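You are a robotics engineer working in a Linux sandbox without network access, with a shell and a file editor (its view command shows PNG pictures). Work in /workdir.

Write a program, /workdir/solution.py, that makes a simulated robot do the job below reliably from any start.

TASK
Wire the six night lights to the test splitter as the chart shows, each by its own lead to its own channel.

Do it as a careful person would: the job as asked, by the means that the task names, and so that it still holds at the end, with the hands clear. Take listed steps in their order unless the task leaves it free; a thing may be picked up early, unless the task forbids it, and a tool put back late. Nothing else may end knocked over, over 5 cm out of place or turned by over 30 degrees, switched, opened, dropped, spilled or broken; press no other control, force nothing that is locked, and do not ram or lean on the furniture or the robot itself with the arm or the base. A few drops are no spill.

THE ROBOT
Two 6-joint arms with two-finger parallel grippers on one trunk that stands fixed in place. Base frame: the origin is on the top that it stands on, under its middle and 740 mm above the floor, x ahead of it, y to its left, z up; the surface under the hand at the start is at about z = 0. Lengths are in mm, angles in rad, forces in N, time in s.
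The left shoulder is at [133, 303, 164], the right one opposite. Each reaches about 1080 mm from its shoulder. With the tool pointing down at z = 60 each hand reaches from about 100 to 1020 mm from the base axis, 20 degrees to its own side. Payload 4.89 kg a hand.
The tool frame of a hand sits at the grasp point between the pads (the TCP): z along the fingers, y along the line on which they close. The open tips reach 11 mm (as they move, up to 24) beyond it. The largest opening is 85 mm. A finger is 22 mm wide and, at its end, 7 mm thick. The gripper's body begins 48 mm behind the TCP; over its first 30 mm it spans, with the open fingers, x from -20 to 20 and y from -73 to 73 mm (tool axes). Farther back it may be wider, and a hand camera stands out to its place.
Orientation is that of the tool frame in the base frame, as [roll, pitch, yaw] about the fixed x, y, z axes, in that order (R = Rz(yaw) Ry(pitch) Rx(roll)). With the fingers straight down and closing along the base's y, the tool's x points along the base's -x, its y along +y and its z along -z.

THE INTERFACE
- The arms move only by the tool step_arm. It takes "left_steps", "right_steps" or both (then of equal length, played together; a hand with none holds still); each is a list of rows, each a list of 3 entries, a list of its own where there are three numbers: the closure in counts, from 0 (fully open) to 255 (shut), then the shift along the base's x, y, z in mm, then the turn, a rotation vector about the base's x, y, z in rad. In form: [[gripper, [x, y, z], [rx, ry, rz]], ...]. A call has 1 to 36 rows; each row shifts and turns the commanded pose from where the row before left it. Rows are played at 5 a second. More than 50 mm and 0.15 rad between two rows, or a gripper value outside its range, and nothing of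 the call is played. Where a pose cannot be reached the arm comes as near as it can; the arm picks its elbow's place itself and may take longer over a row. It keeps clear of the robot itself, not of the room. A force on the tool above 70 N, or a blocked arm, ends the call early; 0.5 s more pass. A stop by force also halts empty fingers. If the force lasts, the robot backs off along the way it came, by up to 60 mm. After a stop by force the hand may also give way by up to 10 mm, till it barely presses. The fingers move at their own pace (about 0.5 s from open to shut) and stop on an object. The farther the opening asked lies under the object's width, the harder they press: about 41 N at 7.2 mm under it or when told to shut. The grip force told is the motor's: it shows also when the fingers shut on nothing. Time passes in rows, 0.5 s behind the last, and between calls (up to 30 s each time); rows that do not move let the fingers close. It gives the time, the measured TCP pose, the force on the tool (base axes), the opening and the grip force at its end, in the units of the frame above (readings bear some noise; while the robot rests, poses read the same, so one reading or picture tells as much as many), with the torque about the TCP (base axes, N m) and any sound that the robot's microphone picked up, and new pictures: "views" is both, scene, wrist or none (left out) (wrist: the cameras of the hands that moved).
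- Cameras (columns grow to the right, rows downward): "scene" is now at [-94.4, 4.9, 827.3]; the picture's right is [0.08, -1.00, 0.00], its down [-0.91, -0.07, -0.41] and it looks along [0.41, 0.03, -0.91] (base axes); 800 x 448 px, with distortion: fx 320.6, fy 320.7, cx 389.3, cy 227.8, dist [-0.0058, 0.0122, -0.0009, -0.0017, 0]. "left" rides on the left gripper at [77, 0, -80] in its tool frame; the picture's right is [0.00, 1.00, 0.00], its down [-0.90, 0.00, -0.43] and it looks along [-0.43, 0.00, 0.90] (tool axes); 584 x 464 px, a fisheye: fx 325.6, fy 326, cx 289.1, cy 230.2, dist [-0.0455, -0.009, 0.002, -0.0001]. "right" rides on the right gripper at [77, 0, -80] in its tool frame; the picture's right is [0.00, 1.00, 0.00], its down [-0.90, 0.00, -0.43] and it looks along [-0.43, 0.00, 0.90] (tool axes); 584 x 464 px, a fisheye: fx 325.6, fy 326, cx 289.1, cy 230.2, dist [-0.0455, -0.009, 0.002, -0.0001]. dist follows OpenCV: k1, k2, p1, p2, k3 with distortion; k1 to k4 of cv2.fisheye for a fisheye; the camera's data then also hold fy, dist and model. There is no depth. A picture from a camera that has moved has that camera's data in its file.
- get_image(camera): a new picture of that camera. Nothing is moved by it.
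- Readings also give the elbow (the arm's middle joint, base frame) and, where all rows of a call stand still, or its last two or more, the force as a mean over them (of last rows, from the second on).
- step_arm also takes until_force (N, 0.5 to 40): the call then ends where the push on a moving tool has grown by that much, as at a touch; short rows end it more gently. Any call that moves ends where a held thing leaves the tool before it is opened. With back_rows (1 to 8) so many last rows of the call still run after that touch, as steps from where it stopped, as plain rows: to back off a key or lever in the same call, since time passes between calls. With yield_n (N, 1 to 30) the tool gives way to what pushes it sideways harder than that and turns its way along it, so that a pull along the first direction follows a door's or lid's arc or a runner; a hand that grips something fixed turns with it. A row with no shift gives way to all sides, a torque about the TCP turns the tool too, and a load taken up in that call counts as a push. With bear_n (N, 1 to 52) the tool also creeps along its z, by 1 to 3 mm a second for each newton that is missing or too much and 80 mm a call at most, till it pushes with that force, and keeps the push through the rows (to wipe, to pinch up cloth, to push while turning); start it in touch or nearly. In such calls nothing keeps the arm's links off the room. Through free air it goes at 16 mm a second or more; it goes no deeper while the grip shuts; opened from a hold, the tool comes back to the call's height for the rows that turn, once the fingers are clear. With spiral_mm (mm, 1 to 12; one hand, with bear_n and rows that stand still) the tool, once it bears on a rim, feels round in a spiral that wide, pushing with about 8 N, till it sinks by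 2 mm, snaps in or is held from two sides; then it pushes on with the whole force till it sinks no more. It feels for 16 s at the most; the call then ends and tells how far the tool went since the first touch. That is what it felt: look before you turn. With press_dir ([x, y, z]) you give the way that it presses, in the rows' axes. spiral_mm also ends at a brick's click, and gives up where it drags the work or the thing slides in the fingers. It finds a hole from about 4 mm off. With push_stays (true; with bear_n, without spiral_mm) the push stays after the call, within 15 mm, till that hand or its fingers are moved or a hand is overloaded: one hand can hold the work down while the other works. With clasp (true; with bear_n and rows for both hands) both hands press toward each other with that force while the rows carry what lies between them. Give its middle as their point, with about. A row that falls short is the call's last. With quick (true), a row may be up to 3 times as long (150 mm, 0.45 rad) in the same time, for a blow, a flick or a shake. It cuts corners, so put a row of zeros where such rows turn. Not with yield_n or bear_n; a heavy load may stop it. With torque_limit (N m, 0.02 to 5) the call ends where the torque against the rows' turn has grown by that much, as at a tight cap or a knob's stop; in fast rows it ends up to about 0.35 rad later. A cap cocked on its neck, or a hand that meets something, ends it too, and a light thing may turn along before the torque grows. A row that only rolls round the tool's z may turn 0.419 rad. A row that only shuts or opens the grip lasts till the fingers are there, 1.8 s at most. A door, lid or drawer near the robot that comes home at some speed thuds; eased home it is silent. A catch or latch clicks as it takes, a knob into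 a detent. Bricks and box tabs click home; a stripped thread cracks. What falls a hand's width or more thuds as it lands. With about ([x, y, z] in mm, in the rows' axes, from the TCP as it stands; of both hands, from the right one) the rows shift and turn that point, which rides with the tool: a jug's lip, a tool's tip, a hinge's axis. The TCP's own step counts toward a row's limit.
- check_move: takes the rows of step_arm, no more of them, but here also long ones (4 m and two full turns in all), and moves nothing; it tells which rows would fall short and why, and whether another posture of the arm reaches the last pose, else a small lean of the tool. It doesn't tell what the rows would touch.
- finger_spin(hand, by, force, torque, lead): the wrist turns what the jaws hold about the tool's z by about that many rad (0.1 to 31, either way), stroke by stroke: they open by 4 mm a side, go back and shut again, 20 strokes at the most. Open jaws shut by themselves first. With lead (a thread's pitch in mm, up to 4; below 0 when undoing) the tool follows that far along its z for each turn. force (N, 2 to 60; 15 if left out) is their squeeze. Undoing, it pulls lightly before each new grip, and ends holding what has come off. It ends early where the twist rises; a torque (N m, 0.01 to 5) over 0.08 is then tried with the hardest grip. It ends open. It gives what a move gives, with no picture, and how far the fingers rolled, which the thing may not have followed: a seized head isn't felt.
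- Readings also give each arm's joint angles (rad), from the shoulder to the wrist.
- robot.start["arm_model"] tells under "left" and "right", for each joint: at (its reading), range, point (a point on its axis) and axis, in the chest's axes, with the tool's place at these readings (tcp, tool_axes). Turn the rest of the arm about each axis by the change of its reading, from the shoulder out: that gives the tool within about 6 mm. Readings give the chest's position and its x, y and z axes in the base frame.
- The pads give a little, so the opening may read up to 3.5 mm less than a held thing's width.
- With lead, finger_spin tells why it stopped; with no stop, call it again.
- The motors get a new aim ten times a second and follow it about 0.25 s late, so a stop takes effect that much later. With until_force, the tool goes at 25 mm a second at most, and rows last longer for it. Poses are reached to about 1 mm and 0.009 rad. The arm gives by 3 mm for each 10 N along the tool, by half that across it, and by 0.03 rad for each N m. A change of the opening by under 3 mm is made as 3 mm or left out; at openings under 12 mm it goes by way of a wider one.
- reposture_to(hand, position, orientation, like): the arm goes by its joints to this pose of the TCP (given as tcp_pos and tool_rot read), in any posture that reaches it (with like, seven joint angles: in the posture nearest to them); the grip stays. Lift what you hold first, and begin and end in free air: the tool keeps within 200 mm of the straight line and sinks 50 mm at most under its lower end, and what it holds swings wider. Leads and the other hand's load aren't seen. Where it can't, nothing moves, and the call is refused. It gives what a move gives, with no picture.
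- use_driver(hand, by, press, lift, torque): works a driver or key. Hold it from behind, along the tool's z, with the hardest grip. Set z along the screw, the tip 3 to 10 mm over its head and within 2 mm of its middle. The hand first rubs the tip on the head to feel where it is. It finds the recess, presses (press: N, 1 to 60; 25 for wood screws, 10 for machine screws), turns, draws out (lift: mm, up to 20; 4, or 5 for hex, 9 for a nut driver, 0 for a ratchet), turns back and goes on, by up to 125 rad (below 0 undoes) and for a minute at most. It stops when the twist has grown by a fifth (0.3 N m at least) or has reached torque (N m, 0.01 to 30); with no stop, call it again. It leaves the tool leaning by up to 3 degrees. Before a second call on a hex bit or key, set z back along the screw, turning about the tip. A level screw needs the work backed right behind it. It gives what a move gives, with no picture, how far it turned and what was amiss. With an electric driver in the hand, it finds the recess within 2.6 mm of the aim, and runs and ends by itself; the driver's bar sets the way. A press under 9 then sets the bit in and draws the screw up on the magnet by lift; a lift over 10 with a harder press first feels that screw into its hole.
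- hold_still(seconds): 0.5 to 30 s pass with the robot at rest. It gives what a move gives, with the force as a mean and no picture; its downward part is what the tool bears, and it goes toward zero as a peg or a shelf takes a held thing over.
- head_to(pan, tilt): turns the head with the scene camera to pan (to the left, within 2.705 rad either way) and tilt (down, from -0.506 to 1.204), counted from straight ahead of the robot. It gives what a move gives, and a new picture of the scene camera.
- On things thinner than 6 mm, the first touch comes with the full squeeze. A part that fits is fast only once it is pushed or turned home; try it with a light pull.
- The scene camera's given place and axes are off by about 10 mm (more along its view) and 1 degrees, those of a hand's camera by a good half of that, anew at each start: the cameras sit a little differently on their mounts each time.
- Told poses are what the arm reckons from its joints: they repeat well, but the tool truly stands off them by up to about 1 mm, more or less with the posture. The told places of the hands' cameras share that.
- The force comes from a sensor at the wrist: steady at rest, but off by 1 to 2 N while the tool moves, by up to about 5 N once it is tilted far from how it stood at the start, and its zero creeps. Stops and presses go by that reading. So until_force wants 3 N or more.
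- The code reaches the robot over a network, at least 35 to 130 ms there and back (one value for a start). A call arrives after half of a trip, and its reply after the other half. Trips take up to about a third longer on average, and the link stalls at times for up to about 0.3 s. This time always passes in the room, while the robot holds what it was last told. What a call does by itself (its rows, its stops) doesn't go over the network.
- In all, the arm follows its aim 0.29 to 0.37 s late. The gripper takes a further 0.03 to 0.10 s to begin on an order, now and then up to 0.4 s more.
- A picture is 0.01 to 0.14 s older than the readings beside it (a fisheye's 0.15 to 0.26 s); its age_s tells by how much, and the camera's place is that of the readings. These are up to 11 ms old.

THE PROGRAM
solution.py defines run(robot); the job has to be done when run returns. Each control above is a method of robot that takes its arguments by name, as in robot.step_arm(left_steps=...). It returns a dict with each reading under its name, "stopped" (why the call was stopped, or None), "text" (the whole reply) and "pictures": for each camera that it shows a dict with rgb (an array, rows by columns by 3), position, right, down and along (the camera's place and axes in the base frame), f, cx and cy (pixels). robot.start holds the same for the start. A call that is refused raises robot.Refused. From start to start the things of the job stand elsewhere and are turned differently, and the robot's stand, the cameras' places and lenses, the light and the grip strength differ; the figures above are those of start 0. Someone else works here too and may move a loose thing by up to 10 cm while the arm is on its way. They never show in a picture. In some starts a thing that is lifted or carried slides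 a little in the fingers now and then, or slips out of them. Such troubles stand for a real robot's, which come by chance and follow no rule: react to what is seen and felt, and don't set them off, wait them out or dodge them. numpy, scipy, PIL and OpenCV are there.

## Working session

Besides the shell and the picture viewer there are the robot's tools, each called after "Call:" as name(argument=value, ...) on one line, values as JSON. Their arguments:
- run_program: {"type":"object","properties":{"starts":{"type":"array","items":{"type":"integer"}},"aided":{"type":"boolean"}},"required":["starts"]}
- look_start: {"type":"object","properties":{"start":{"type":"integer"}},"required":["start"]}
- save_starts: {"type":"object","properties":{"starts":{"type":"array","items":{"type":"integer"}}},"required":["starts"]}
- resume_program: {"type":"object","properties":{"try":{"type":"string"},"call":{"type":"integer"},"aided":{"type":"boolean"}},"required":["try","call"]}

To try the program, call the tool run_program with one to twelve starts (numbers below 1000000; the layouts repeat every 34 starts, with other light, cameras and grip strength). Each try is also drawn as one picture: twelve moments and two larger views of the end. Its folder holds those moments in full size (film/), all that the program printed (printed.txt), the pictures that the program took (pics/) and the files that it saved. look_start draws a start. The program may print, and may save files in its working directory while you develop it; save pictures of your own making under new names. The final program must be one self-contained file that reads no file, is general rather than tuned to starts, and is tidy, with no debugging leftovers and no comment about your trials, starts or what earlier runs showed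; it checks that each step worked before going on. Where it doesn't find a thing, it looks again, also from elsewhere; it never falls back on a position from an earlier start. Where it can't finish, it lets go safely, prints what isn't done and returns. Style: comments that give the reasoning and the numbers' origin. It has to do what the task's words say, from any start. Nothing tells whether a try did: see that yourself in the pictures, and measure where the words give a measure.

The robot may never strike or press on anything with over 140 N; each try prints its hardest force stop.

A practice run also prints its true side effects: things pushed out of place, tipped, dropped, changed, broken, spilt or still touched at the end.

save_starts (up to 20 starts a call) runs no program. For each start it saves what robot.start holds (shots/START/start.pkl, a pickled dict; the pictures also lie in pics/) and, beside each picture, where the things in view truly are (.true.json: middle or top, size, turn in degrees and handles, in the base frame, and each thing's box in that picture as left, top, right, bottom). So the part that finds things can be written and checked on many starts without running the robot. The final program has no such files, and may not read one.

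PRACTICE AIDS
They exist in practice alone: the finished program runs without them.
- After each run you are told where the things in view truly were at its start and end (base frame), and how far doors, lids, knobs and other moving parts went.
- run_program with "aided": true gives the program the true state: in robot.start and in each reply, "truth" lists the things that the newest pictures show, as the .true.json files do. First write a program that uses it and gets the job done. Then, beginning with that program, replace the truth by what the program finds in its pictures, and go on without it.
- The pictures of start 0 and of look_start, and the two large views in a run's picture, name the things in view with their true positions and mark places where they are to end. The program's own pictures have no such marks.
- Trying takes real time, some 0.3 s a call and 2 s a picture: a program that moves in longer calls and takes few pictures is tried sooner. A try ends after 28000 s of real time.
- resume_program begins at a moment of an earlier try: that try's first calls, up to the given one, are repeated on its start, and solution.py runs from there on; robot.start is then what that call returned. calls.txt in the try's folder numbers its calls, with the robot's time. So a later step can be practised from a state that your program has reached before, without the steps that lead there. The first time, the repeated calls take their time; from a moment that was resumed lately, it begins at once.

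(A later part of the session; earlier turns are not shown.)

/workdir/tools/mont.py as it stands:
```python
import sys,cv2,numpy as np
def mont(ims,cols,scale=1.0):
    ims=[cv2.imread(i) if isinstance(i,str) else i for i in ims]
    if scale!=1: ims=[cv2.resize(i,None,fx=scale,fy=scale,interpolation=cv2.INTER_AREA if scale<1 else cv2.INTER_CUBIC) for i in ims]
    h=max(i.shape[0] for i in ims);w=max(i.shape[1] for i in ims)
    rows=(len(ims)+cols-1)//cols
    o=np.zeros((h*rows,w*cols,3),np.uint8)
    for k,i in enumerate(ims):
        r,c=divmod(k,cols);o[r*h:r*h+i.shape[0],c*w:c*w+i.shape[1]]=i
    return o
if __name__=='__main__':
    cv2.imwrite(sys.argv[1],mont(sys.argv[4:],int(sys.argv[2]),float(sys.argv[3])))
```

View /workdir/v/a.png

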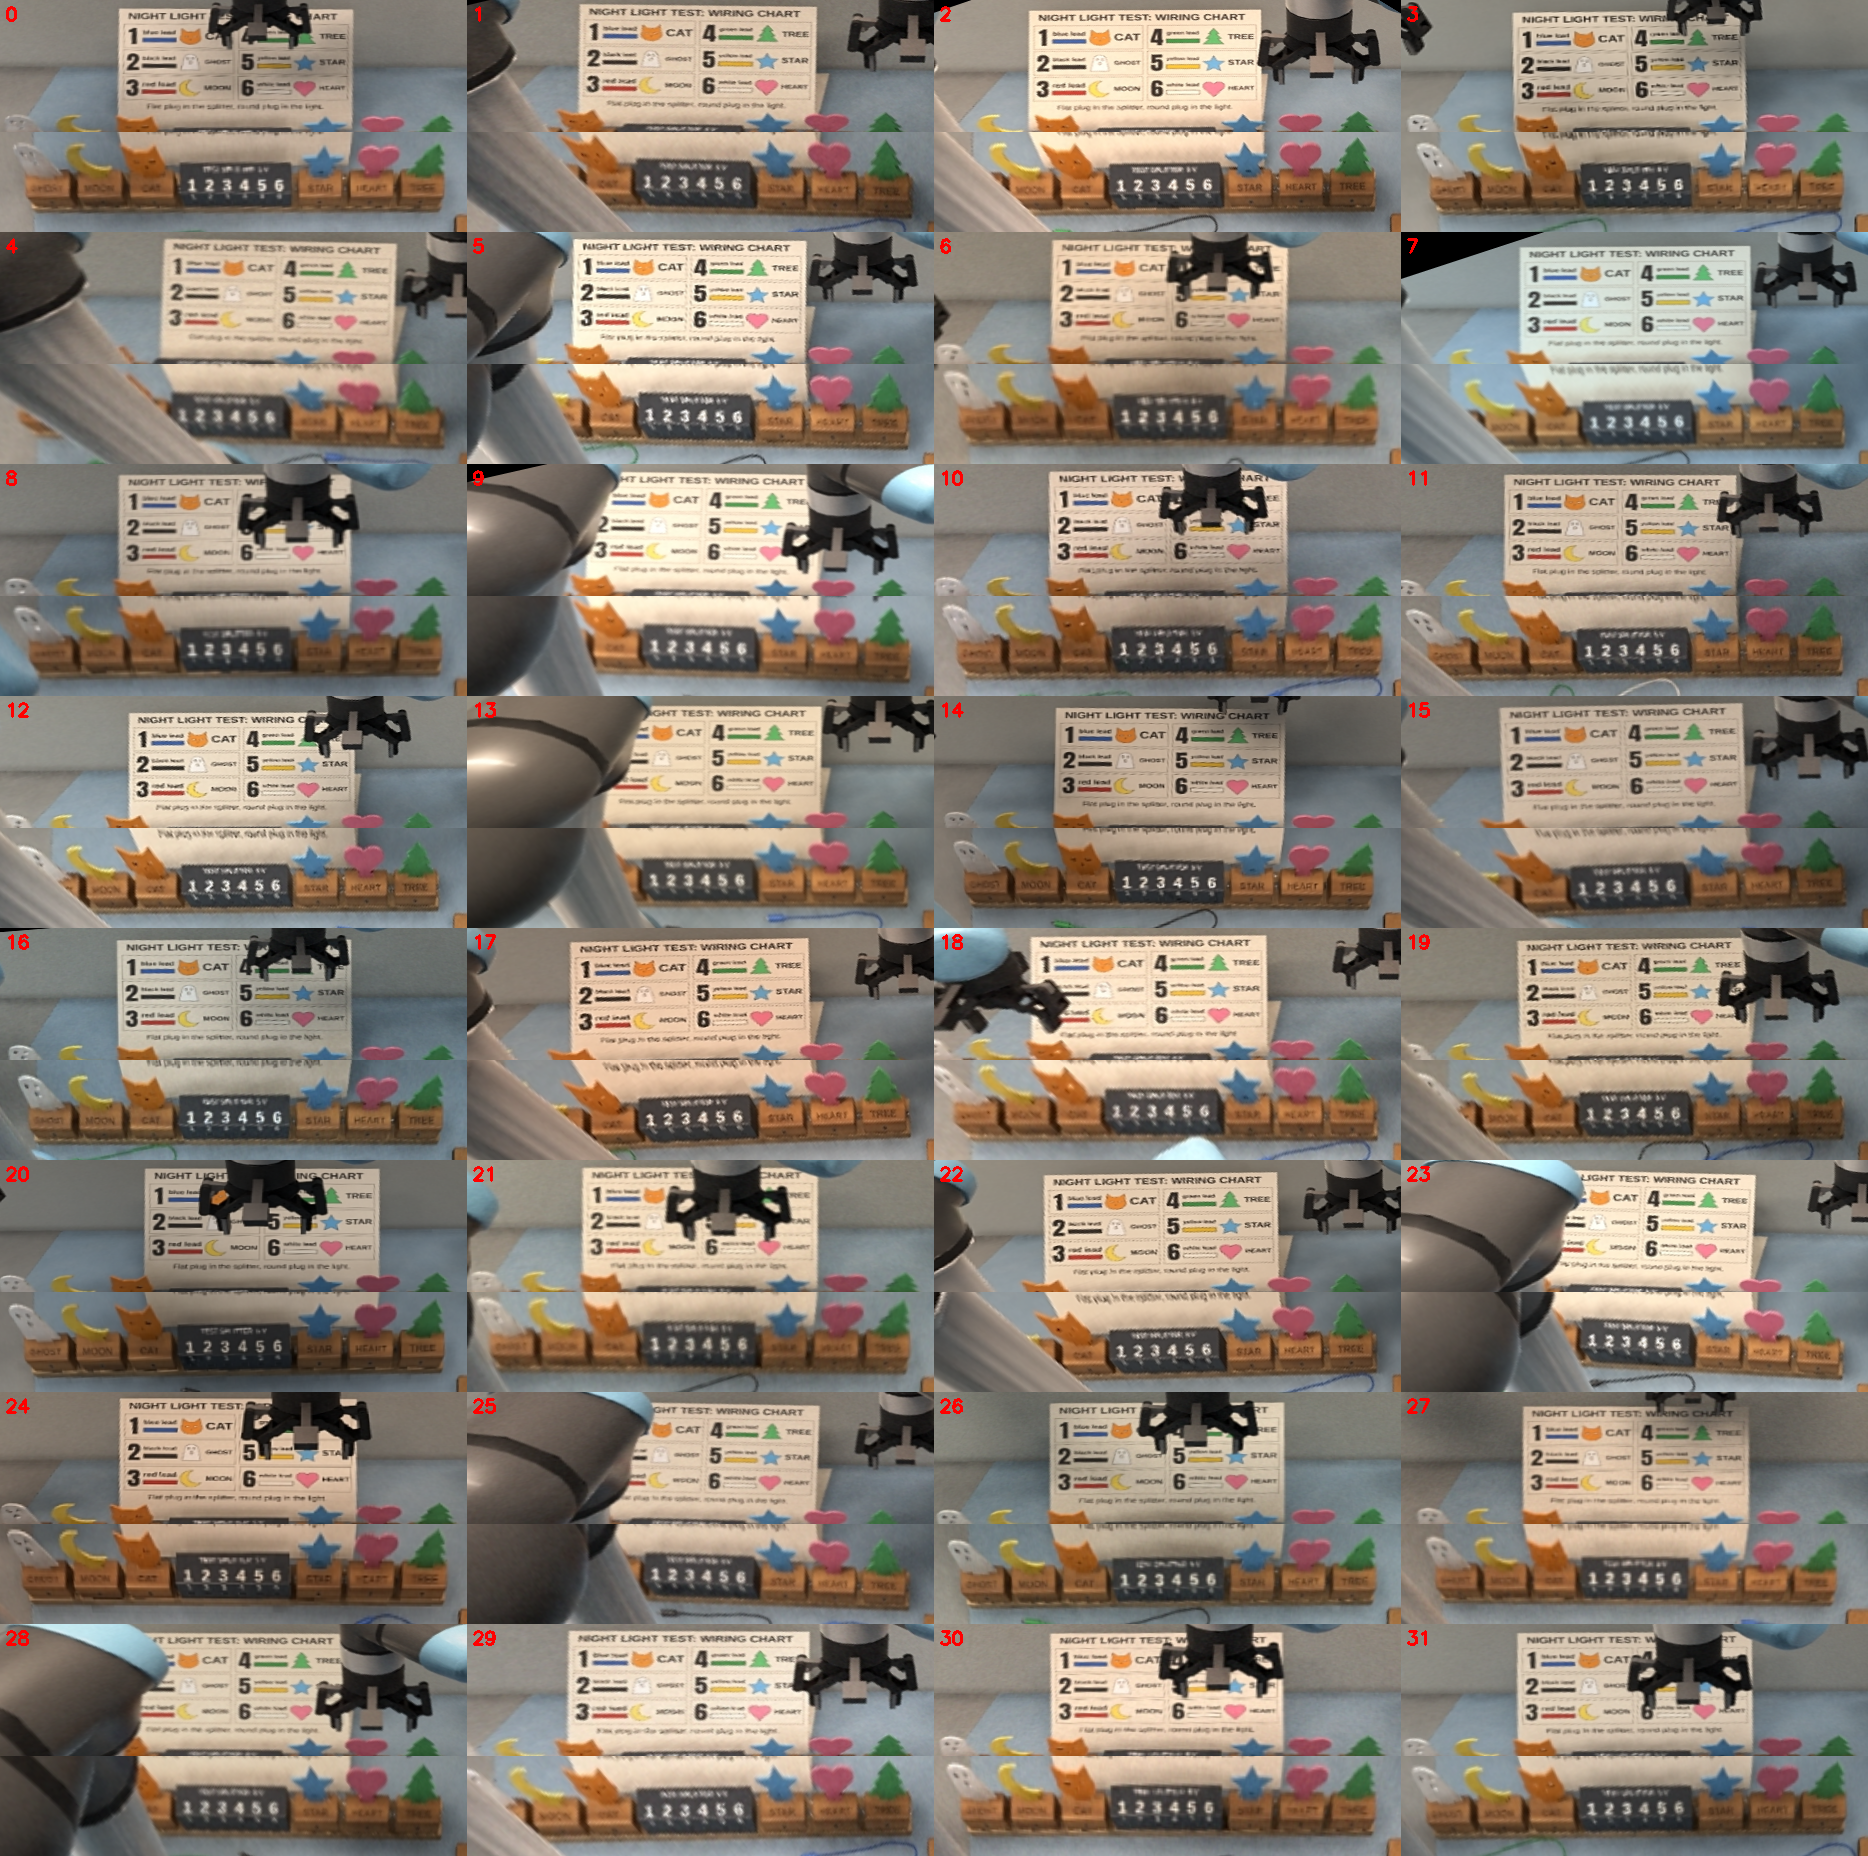

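```bash
cd /workdir && ls -la . src tools v runs && cat src/a_head.py src/b_rail.py tools/lib.py tools/head.py
```

```text
.:
total 40
drwxr-xr-x  9 agent agent 4096 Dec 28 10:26 .
drwxr-xr-x 22 root  root  4096 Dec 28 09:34 ..
drwxr-xr-x  2 agent agent 4096 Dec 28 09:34 pics
drwxr-xr-x  7 agent agent 4096 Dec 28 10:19 runs
drwxr-xr-x 36 agent agent 4096 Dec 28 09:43 shots
-rw-r--r--  1 agent agent 2715 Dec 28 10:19 solution.py
drwxr-xr-x  2 agent agent 4096 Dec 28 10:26 src
drwxr-xr-x  3 agent agent 4096 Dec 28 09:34 start0
drwxr-xr-x  2 agent agent 4096 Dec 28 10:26 tools
drwxr-xr-x  2 agent agent 4096 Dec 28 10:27 v

runs:
total 28
drwxr-xr-x 7 agent agent 4096 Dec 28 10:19 .
drwxr-xr-x 9 agent agent 4096 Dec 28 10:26 ..
drwxr-xr-x 4 agent agent 4096 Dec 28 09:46 003_start0
drwxr-xr-x 4 agent agent 4096 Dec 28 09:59 004_start0
drwxr-xr-x 4 agent agent 4096 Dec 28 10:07 005_start0
drwxr-xr-x 4 agent agent 4096 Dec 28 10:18 006_start0
drwxr-xr-x 4 agent agent 4096 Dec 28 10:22 007_start0

src:
total 20
drwxr-xr-x 2 agent agent 4096 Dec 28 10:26 .
drwxr-xr-x 9 agent agent 4096 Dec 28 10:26 ..
-rw-r--r-- 1 agent agent 4772 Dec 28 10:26 a_head.py
-rw-r--r-- 1 agent agent 1790 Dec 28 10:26 b_rail.py

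tools:
total 32
drwxr-xr-x 2 agent agent 4096 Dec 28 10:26 .
drwxr-xr-x 9 agent agent 4096 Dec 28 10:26 ..
-rw-r--r-- 1 agent agent 2429 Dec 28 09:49 ba.py
-rw-r--r-- 1 agent agent 1839 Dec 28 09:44 cam.py
-rw-r--r-- 1 agent agent 1885 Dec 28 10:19 head.py
-rw-r--r-- 1 agent agent  433 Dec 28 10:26 lib.py
-rw-r--r-- 1 agent agent  621 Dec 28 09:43 mont.py
-rw-r--r-- 1 agent agent 1222 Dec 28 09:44 tab.py

v:
total 8168
drwxr-xr-x 2 agent agent    4096 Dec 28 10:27 .
drwxr-xr-x 9 agent agent    4096 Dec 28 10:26 ..
-rw-r--r-- 1 agent agent 5073661 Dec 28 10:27 a.png
-rw-r--r-- 1 agent agent 3269922 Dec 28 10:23 b.png
-rw-r--r-- 1 agent agent     176 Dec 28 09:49 h0.npy
-rw-r--r-- 1 agent agent    2176 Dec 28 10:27 rails.pkl
"""Wire six night lights to the test splitter as the chart shows.

The head camera finds the rail with the splitter and reads the chart.  Then, over and over:
look at the leads, choose a plug, take it from above, carry it to its socket and push it in
till it snaps.  A plug that can't be taken where it lies is first towed clear by its own cord.

Lengths are in mm, forces in N and angles in rad, in the base frame unless said otherwise.
The sizes of the rail, the plugs and the fingers were measured in hand-camera pictures.
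"""
import cv2
import numpy as np
from scipy import ndimage
from scipy.optimize import least_squares, linear_sum_assignment
from scipy.spatial.transform import Rotation

# The rail, in its own frame: u runs to the left from the splitter's middle and d from the
# sockets' common front face toward the robot.
PORT_U = 31.0 * (2.5 - np.arange(6))             # channels 1 to 6
LIGHT_U = np.array([338.0, 245.0, 152.0, -152.0, -245.0, -338.0])
SOCKET_Z = 33.0
RAIL_HALF, RAIL_TOP = 382.0, 57.0                # the splitter is the rail's highest block
FIGURE_D, FIGURE_TOP = -36.0, 130.0              # the lights' flat figures stand behind the face

# A plug, along its axis from the middle of its body.
BODY_HALF, TIP_END, SLEEVE_END = 13.5, 22.5, -23.5
PLUG_WIDTH = {"flat": 17.0, "round": 12.0}
PLUG_HEIGHT = {"flat": 11.0, "round": 12.0}
CORD_RADIUS, CORD_LENGTH = 2.0, 385.0

UP = np.array([0.0, 0.0, 1.0])


def heading(yaw):
    return np.array([np.cos(yaw), np.sin(yaw), 0.0])


def beside(yaw):
    return np.array([-np.sin(yaw), np.cos(yaw), 0.0])


def wrap(angle):
    return (angle + np.pi) % (2 * np.pi) - np.pi


def norm(vectors):
    return np.linalg.norm(vectors, axis=-1)


def sample(image, pixels):
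    """Bilinear values of a float image at an array of (column, row) pairs."""
    pixels = np.asarray(pixels, np.float32)
    flat = pixels.reshape(-1, 2)
    grid = np.resize(flat, (len(flat) // 1024 + 1, 1024, 2))     # remap wants sides under 32767
    values = cv2.remap(image, grid[..., 0], grid[..., 1], cv2.INTER_LINEAR)
    return values.reshape(-1, *image.shape[2:])[:len(flat)].reshape(pixels.shape[:-1] + image.shape[2:])


class View:
    """A picture with its camera; mount is the correction (shift, turn) in the camera's axes."""

    def __init__(self, picture, mount=np.zeros(6)):
        self.picture = picture
        self.rgb = np.asarray(picture["rgb"], np.float32)
        told = np.column_stack([picture[key] for key in ("right", "down", "along")])
        self.position = np.asarray(picture["position"], float) + told @ mount[:3]
        self.axes = told @ Rotation.from_rotvec(mount[3:]).as_matrix()
        self.focus = np.array([picture["f"], picture.get("fy", picture["f"])])
        self.centre = np.array([picture["cx"], picture["cy"]])
        self.dist = np.asarray(picture.get("dist", np.zeros(5)), float)
        self.fisheye = picture.get("model") == "fisheye"

    def project(self, points):
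        x, y, z = np.moveaxis((np.asarray(points, float) - self.position) @ self.axes, -1, 0)
        k = self.dist
        if self.fisheye:
            radius = np.maximum(np.hypot(x, y), 1e-9)
            angle = np.minimum(np.arctan2(radius, z), 1.5)       # the lens formula folds back beyond
            square = angle * angle
            scale = angle * (1 + square * (k[0] + square * (k[1] + square * (k[2] + square * k[3])))) / radius
            x, y = x * scale, y * scale
        else:
            x, y = x / np.maximum(z, 1.0), y / np.maximum(z, 1.0)
            square = x * x + y * y
            scale = 1 + square * (k[0] + square * (k[1] + square * k[4]))
            x, y = (x * scale + 2 * k[2] * x * y + k[3] * (square + 2 * x * x),
                    y * scale + 2 * k[3] * x * y + k[2] * (square + 2 * y * y))
        return np.stack([x, y], -1) * self.focus + self.centre

    def colours(self, points):
        return sample(self.rgb, self.project(points))

    def slide_to_height(self, points, z):
        """Where the lines of sight through these points reach the height z."""
        rays = np.asarray(points, float) - self.position
        return self.position + rays * ((z - self.position[2]) / rays[..., 2:])


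class Rail:
    """The rail's place: the middle of the splitter's front foot, and the way into the sockets."""

    def __init__(self, x, y, yaw):
        self.origin, self.yaw = np.array([x, y, 0.0]), yaw

    def point(self, u, d, z):
        u, d, z = (np.asarray(value, float)[..., None] for value in (u, d, z))
        return self.origin + u * beside(self.yaw) - d * heading(self.yaw) + z * UP

    def local(self, points):
        offset = np.asarray(points, float) - self.origin
        return offset @ beside(self.yaw), -offset @ heading(self.yaw)


def find_rail(view):
    """The rail in a head picture, to about 15 mm: a dark block with three wooden ones a side."""
    step = 3.0
    u, d = np.meshgrid(np.arange(-1100, 1100, step), np.arange(-350, 250, step))
    block_u, block_d = np.meshgrid(np.arange(-420, 421, step), np.arange(-57, 58, step))
    on_top = (block_d < 12) & (block_d > -30)     # tops and front faces, short of the figures
    lights = on_top & (np.abs(block_u[..., None] - LIGHT_U).min(-1) < 36)
    splitter = (block_d < 15) & (block_d > -52) & (np.abs(block_u) < 95)
    around = ((block_d > 38) | (np.abs(block_u) > 395) & on_top
              | (block_d < -48) & (np.abs(block_u) > 250))
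    best = (-np.inf, None)
    for yaw in np.radians(np.arange(-20, 20.1, 1.0)):
        frame = Rail(400.0, 200.0, yaw)
        rgb = view.colours(frame.point(u, d, RAIL_TOP - 4)) + 4
        bright = rgb.sum(-1)
        warmth = np.log(rgb[..., 0] / rgb[..., 2])
        wood = np.clip((warmth - 0.35) / 0.3, 0, 1) * (rgb[..., 0] > 1.15 * rgb[..., 1])
        dark = np.clip(2.0 - 2.5 * bright / np.percentile(bright, 75), 0, 1) * (1 - wood) * (bright > 13)
        score = sum(cv2.matchTemplate(image.astype(np.float32), weights.astype(np.float32), cv2.TM_CCORR)
                    for image, weights in ((wood, lights / lights.sum() - around / around.sum()
                                            - 0.5 * splitter / splitter.sum()),
                                           (dark, 0.5 * splitter / splitter.sum() - 0.3 * around / around.sum())))
        row, column = np.unravel_index(score.argmax(), score.shape)
        if score.max() > best[0]:
            x, y, _ = frame.point(u[0, column] - block_u[0, 0], d[row, 0] - block_d[0, 0], 0)
            best = (score.max(), Rail(x, y, yaw))
    return best


import glob,sys
sys.path.insert(0,'/workdir/tools')
exec(''.join(open(f).read() for f in sorted(glob.glob('/workdir/src/[a-y]_*.py'))))
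from cam import load
from mont import mont
import pickle,json,time,re
np.set_printoptions(precision=2,suppress=True,linewidth=160)
def bgr(a): return np.clip(a,0,255).astype(np.uint8)[:,:,::-1].copy()
def truth(path):
    return {t['name']:t for t in json.load(open(path+'.true.json'))['things']}
import numpy as np,re
from scipy.spatial.transform import Rotation as Rot
np.set_printoptions(precision=2,suppress=True)
def pose(r,h): return np.array(r[h+'_tcp_pos']),Rot.from_euler('xyz',r[h+'_tool_rot'])
def ori(yaw,tilt=0):
    return Rot.from_euler('z',np.radians(yaw))*Rot.from_euler('y',-np.radians(tilt))*Rot.from_matrix(np.diag([-1.,1,-1]))
def run(robot):
    last=[robot.start];T={};C={h:pose(robot.start,h) for h in ('left','right')}
    def note(r,tag,h='right'):
        last[0]=r
        for t in r.get('truth',[]) or []: T[t['name']]=t
        s=' ; '.join(l for l in r['text'].split('\n') if not l.startswith(('chest','head','left' if h=='right' else 'right')) and not any(w in l for w in ('elbow','allow','joint angles','grasp_force')))
        print('##',tag,'|',s.replace(h+'_','').replace('the commanded pose','cmd').replace('the force on the tool changed by as much as was asked','force').replace('wrist_torque','tq').replace(' ('+h+' hand)',''))
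    note(robot.start,'start','right')
    def go(h,p,R,g=0,views='none',step=40,tag='',**k):
        p0,R0=C[h];d=np.array(p)-p0;w=(R*R0.inv()).as_rotvec()
        n=int(max(np.linalg.norm(d)/step,np.linalg.norm(w)/.12))+1
        rows=[[g,(d/n).tolist(),(w/n).tolist()]]*n
        r=robot.step_arm(**{h+'_steps':rows},views=views,**k);note(r,f'{tag} {np.array(p)}',h)
        C[h]=(np.array(p,float),R)
        if 'is now the measured' in r['text']: C[h]=pose(r,h)
        elif 'lies on the row' in r['text']:
            f=(pose(r,h)[0]-p0)@d/(d@d);C[h]=(p0+f*d,Rot.from_rotvec(w*f)*R0)
        return r
    def still(h,g,tag,n=3,views='none',**k):
        r=robot.step_arm(**{h+'_steps':[[g,[0,0,0],[0,0,0]]]*n},views=views,**k);note(r,tag,h)
        if 'is now the measured' in r['text']: C[h]=pose(r,h)
        return r
    def tr(name): 
        t=T[name];print('   TRUE',name,t['centre'],t['yaw'],t['tilt'])
```

```bash
cd /workdir && cat tools/cam.py tools/ba.py tools/mont.py solution.py; ls shots/0 shots/0/pics; ls runs/*
```

```text
import numpy as np, cv2, json, pickle
def load(path):
    p=json.load(open(path+'.json'))
    for k in ('position','right','down','along','dist'): p[k]=np.array(p[k],float)
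    p['rgb']=cv2.imread(path+'.png')[:,:,::-1].copy()
    return p
def R_of(p):
    R=np.stack([p['right'],p['down'],p['along']],1); u,_,vt=np.linalg.svd(R); return u@vt
def K_of(p): return np.array([[p['f'],0,p['cx']],[0,p['fy'],p['cy']],[0,0,1.]])
def rays(p,uv):
    uv=np.asarray(uv,float).reshape(-1,1,2)
    if p['model']=='fisheye': n=cv2.fisheye.undistortPoints(uv,K_of(p),p['dist'][:4])
    else: n=cv2.undistortPoints(uv,K_of(p),p['dist'])
    d=np.c_[n.reshape(-1,2),np.ones(len(uv))]@R_of(p).T
    return d/np.linalg.norm(d,axis=1,keepdims=True)
def on_z(p,uv,z):
    d=rays(p,uv);return p['position']+d*((z-p['position'][2])/d[:,2:3])
def project(p,X):
    X=np.asarray(X,float);c=(X-p['position'])@R_of(p)
    x,y,z=c[...,0],c[...,1],c[...,2];k=p['dist']
    if p['model']=='fisheye':
        r=np.hypot(x,y);t=np.arctan2(r,z);s=t*(1+k[0]*t**2+k[1]*t**4+k[2]*t**6+k[3]*t**8)/np.maximum(r,1e-9)
        u,v=x*s,y*s
    else:
        a,b=x/z,y/z;r2=a*a+b*b;g=1+k[0]*r2+k[1]*r2**2+k[4]*r2**3
        u=a*g+2*k[2]*a*b+k[3]*(r2+2*a*a);v=b*g+k[2]*(r2+2*b*b)+2*k[3]*a*b
    return np.stack([p['f']*u+p['cx'],p['fy']*v+p['cy']],-1)
def plane(p,o,eu,ev,w,h,interp=cv2.INTER_CUBIC):
    u,v=np.meshgrid(np.arange(w),np.arange(h))
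    X=np.array(o,float)+u[...,None]*np.array(eu,float)+v[...,None]*np.array(ev,float)
    m=project(p,X).astype(np.float32)
    return cv2.remap(p['rgb'],m[...,0],m[...,1],interp)
def tri(ps,uvs):
    A=np.zeros((3,3));b=np.zeros(3)
    for p,uv in zip(ps,uvs):
        d=rays(p,[uv])[0];M=np.eye(3)-np.outer(d,d);A+=M;b+=M@p['position']
    X=np.linalg.solve(A,b)
    return X,[np.round(project(p,X)-uv,1) for p,uv in zip(ps,uvs)]
import sys;sys.path.insert(0,'tools')
from cam import *
from scipy.spatial.transform import Rotation as Rot
from scipy.optimize import least_squares
np.set_printoptions(precision=2,suppress=True)
def corr(p,h):
    q=dict(p);R=R_of(p);q['position']=p['position']+R@h[:3];R=R@Rot.from_rotvec(h[3:6]).as_matrix()
    q['right'],q['down'],q['along']=R.T
    if len(h)>6: q['f']=p['f']*(1+h[6]);q['fy']=p['fy']*(1+h[6])
    return q
def matches(P):
    sift=cv2.SIFT_create(contrastThreshold=.02);F=[]
    for p in P:
        g=cv2.cvtColor(p['rgb'],cv2.COLOR_RGB2GRAY)
        k,d=sift.detectAndCompute(g,None);F.append((np.array([a.pt for a in k])-.25,d))
    M=[]
    for i in range(len(P)):
        for j in range(i):
            if np.linalg.norm(P[i]['position']-P[j]['position'])<10: continue
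            m=cv2.BFMatcher().knnMatch(F[i][1],F[j][1],k=2);m=[a for a,b in m if a.distance<.7*b.distance]
            if len(m)<5: continue
            a=F[i][0][[x.queryIdx for x in m]];b=F[j][0][[x.trainIdx for x in m]]
            ok=np.linalg.norm(a-b,axis=1)>3
            if ok.sum()>4: M.append((i,j,a[ok],b[ok]))
    return M
def epi(P,M,h):
    Q=[corr(p,h) for p in P];o=[]
    for i,j,a,b in M:
        ra,rb=rays(Q[i],a),rays(Q[j],b);t=Q[i]['position']-Q[j]['position'];t/=np.linalg.norm(t)
        na,nb=np.cross(t,ra),np.cross(t,rb)
        o.append(325*np.sum(na*rb,1)/np.sqrt((na**2).sum(1)+(nb**2).sum(1)))
    return np.concatenate(o)
def calib(P,n=6):
    M=matches(P);h=np.zeros(n)
    for s in (4,1,.4):
        r=least_squares(lambda h:epi(P,M,h),h,loss='cauchy',f_scale=s,x_scale=[1,1,1,.003,.003,.003,.003][:n]);h=r.x
    e=epi(P,M,h);print(len(e),'med',np.median(abs(e)),'before',np.median(abs(epi(P,M,h*0))),h[:3],np.degrees(h[3:6]),h[6:]*100)
    return h
if __name__=='__main__':
    D='runs/003_start0/pics/'
    N=['000','002','004','006','009','011','013','016','018','025']
    P=[load(D+n+'_right') for n in N]
    calib(P,7);h=calib(P);np.save('v/h0.npy',h)
    P={n:corr(p,h) for n,p in zip(N,P)}
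    z=lambda x,y,y0=0:(100+(x+.5)/4-.5,220+(y-y0+.5)/4-.5)
    print(tri([P['009'],P['011']],[z(296,244),z(1412,877,640)]))
    print(tri([P['009'],P['011']],[z(526,252),z(1578,865,640)]))
    print(tri([P['011'],P['013']],[z(882,896,640),(1668-1168,739-464)]))
    print(tri([P['011'],P['013']],[z(178,878,640),(1523-1168,746-464)]))
    print(tri([P['009'],P['006']],[z(774,256),(1462-1168,387)]))
import sys,cv2,numpy as np
def mont(ims,cols,scale=1.0):
    ims=[cv2.imread(i) if isinstance(i,str) else i for i in ims]
    if scale!=1: ims=[cv2.resize(i,None,fx=scale,fy=scale,interpolation=cv2.INTER_AREA if scale<1 else cv2.INTER_CUBIC) for i in ims]
    h=max(i.shape[0] for i in ims);w=max(i.shape[1] for i in ims)
    rows=(len(ims)+cols-1)//cols
    o=np.zeros((h*rows,w*cols,3),np.uint8)
    for k,i in enumerate(ims):
        r,c=divmod(k,cols);o[r*h:r*h+i.shape[0],c*w:c*w+i.shape[1]]=i
    return o
if __name__=='__main__':
    cv2.imwrite(sys.argv[1],mont(sys.argv[4:],int(sys.argv[2]),float(sys.argv[3])))
import numpy as np,re
from scipy.spatial.transform import Rotation as Rot
np.set_printoptions(precision=2,suppress=True)
def pose(r,h): return np.array(r[h+'_tcp_pos']),Rot.from_euler('xyz',r[h+'_tool_rot'])
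def ori(yaw,tilt=0):
    return Rot.from_euler('z',np.radians(yaw))*Rot.from_euler('y',-np.radians(tilt))*Rot.from_matrix(np.diag([-1.,1,-1]))
def run(robot):
    last=[robot.start];T={};C={h:pose(robot.start,h) for h in ('left','right')}
    def note(r,tag,h='right'):
        last[0]=r
        for t in r.get('truth',[]) or []: T[t['name']]=t
        s=' ; '.join(l for l in r['text'].split('\n') if not l.startswith(('chest','head','left' if h=='right' else 'right')) and not any(w in l for w in ('elbow','allow','joint angles','grasp_force')))
        print('##',tag,'|',s.replace(h+'_','').replace('the commanded pose','cmd').replace('the force on the tool changed by as much as was asked','force').replace('wrist_torque','tq').replace(' ('+h+' hand)',''))
    note(robot.start,'start','right')
    def go(h,p,R,g=0,views='none',step=40,tag='',**k):
        p0,R0=C[h];d=np.array(p)-p0;w=(R*R0.inv()).as_rotvec()
        n=int(max(np.linalg.norm(d)/step,np.linalg.norm(w)/.12))+1
        rows=[[g,(d/n).tolist(),(w/n).tolist()]]*n
        r=robot.step_arm(**{h+'_steps':rows},views=views,**k);note(r,f'{tag} {np.array(p)}',h)
        C[h]=(np.array(p,float),R)
        if 'is now the measured' in r['text']: C[h]=pose(r,h)
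        elif 'lies on the row' in r['text']:
            f=(pose(r,h)[0]-p0)@d/(d@d);C[h]=(p0+f*d,Rot.from_rotvec(w*f)*R0)
        return r
    def still(h,g,tag,n=3,views='none',**k):
        r=robot.step_arm(**{h+'_steps':[[g,[0,0,0],[0,0,0]]]*n},views=views,**k);note(r,tag,h)
        if 'is now the measured' in r['text']: C[h]=pose(r,h)
        return r
    def tr(name): 
        t=T[name];print('   TRUE',name,t['centre'],t['yaw'],t['tilt'])
    h='right';y0=232.3;z0=53.5;name='blue round plug'
    go(h,[368,y0,z0],ori(0),255,tag='front',views='wrist');tr(name)
    go(h,[378,y0,z0],ori(0),255,step=1.5,until_force=5,tag='touch',views='wrist');tr(name)
    r=still(h,255,'bear about',n=5,views='wrist',bear_n=25,press_dir=[1,0,0],about=[22,0,-20]);tr(name)
    go(h,[366,y0,z0],ori(0),255,step=3,tag='out',views='wrist');tr(name)
    go(h,[390,y0,z0],ori(0),255,step=1.5,until_force=28,tag='push',views='wrist');tr(name)
    go(h,[366,y0,z0],ori(0),255,step=3,tag='out',views='wrist');tr(name)
    go(h,[388,y0,z0],ori(0),255,step=1.5,until_force=28,yield_n=2,tag='yield',views='wrist');tr(name)
    still(h,200,'open')
    p=C[h][0]
    go(h,p+[0,0,40],ori(0),200,tag='up',views='wrist');tr(name)
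    go(h,[360,y0-70,75],ori(70,15),0,tag='side',views='wrist');tr(name)
shots/0:
pics
start.pkl

shots/0/pics:
000_left.json
000_left.png
000_left.true.json
000_right.json
000_right.png
000_right.true.json
000_scene.json
000_scene.png
000_scene.true.json
runs/003_start0:
calls.txt
film
film.png
pics
printed.txt
solution.py

runs/004_start0:
calls.txt
film
film.png
pics
printed.txt
solution.py

runs/005_start0:
calls.txt
film
film.png
pics
printed.txt
solution.py

runs/006_start0:
calls.txt
film
film.png
pics
printed.txt
solution.py

runs/007_start0:
calls.txt
film
film.png
pics
printed.txt
solution.py
```

View /workdir/start0/pics/000_scene.png

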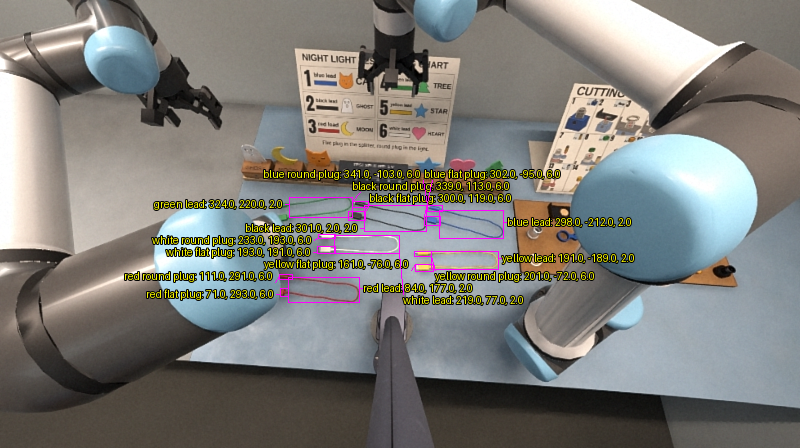

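```bash
cd /workdir && ls runs/003_start0/pics runs/004_start0/pics | tr '\n' ' '; cat runs/003_start0/calls.txt | cut -c1-200 | head -40; python3 tools/mont.py v/a.png 3 1 runs/003_start0/pics/00{2,4,6,9}_right.png runs/003_start0/pics/01{1,3}_right.png; cat shots/0/pics/000_scene.true.json | head -c 1500
```

```text
runs/003_start0/pics: 000_left.json 000_left.png 000_right.json 000_right.png 000_scene.json 000_scene.png 002_right.json 002_right.png 004_right.json 004_right.png 006_right.json 006_right.png 009_right.json 009_right.png 011_right.json 011_right.png 013_right.json 013_right.png 016_right.json 016_right.png 018_right.json 018_right.png 021_right.json 021_right.png 023_right.json 023_right.png 025_right.json 025_right.png 028_left.json 028_left.png 030_left.json 030_left.png 032_left.json 032_left.png 032_scene.json 032_scene.png 034_left.json 034_left.png 034_scene.json 034_scene.png  runs/004_start0/pics: 000_left.json 000_left.png 000_right.json 000_right.png 000_scene.json 000_scene.png 001_right.json 001_right.png 002_right.json 002_right.png 007_right.json 007_right.png 010_right.json 010_right.png 010_scene.json 010_scene.png 011_right.json 011_right.png 012_right.json 012_right.png 013_right.json 013_right.png 018_right.json 018_right.png 018_scene.json 018_scene.png 019_right.json 019_right.png 019_scene.json 019_scene.png 020_right.json 020_right.png 025_right.json 025_right.png 027_right.json 027_right.png 027_scene.json 027_scene.png 028_right.json 028_right.png 029_right.json 029_right.png 030_right.json 030_right.png 035_right.json 035_right.png 035_scene.json 035_scene.png 036_right.json 036_right.png 036_scene.json 036_scene.png 037_right.json 037_right.png 042_right.json 042_right.png 044_right.json 044_right.png 044_scene.json 044_scene.png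 045_right.json 045_right.png 046_right.json 046_right.png 047_right.json 047_right.png 052_right.json 052_right.png 052_scene.json 052_scene.png 053_right.json 053_right.png 053_scene.json 053_scene.png 1 0.1 s check_move
2 2.0 s step_arm
3 2.1 s check_move
4 4.3 s step_arm
5 4.4 s check_move
6 6.0 s step_arm
7 6.1 s check_move
8 8.5 s step_arm
9 8.6 s check_move
10 10.5 s step_arm
11 10.6 s check_move
12 12.4 s step_arm
13 12.5 s check_move
14 14.9 s step_arm
15 15.0 s check_move
16 18.6 s step_arm
17 18.7 s check_move
18 20.0 s step_arm
19 20.1 s check_move
20 21.5 s step_arm
21 21.6 s check_move
22 25.2 s step_arm
23 25.3 s check_move
24 27.4 s step_arm
25 27.5 s check_move
26 29.3 s step_arm
27 29.4 s check_move
28 30.4 s step_arm
29 30.5 s check_move
30 31.5 s step_arm
{"time_s": 0.0, "things": [{"name": "black lead", "centre": [301.0, 2.0, 2.0], "corners": [[273.0, -70.0, 2.0], [303.0, -75.0, 2.0], [336.0, 92.0, 6.0], [296.0, 98.0, 6.0]], "top_z": 6.0, "box": [364, 205, 426, 231]}, {"name": "black flat plug", "centre": [300.0, 119.0, 6.0], "size": [17.0, 11.0, 46.0], "yaw": 171.0, "tilt": 90, "foot_top_z": [0.0, 11.0], "box": [348, 211, 365, 220]}, {"name": "black round plug", "centre": [339.0, 113.0, 6.0], "size": [12.0, 12.0, 46.0], "yaw": 171.0, "tilt": 90, "foot_top_z": [0.0, 12.0], "box": [352, 201, 368, 207]}, {"name": "red lead", "centre": [84.0, 177.0, 2.0], "corners": [[63.0, 96.0, 2.0], [93.0, 95.0, 2.0], [109.0, 269.0, 6.0], [70.0, 272.0, 6.0]], "top_z": 6.0, "box": [288, 277, 359, 302]}, {"name": "red flat plug", "centre": [71.0, 293.0, 6.0], "size": [17.0, 11.0, 46.0], "yaw": 176.0, "tilt": 90, "foot_top_z": [0.0, 11.0], "box": [280, 288, 288, 296]}, {"name": "red round plug", "centre": [111.0, 291.0, 6.0], "size": [12.0, 12.0, 46.0], "yaw": 176.0, "tilt":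 90, "foot_top_z": [0.0, 12.0], "box": [279, 274, 292, 279]}, {"name": "blue lead", "centre": [298.0, -212.0, 2.0], "corners": [[267.0, -288.0, 2.0], [291.0, -294.0, 2.0], [337.0, -124.0, 6.0], [298.0, -116.0, 5.0]], "top_z": 6.0, "box": [439, 210, 503, 238]}, {"name": "blue flat plug", "centre": [302.0, -95.0, 6.0], "size": [17.0, 11.0, 46.0], "yaw": 169.0, "tilt": 91, "foot_top_z": [0.0, 11.0], "box": [424, 216, 440, 225]}, {"name": "blue round plug", "centre": [341.0, -103
```

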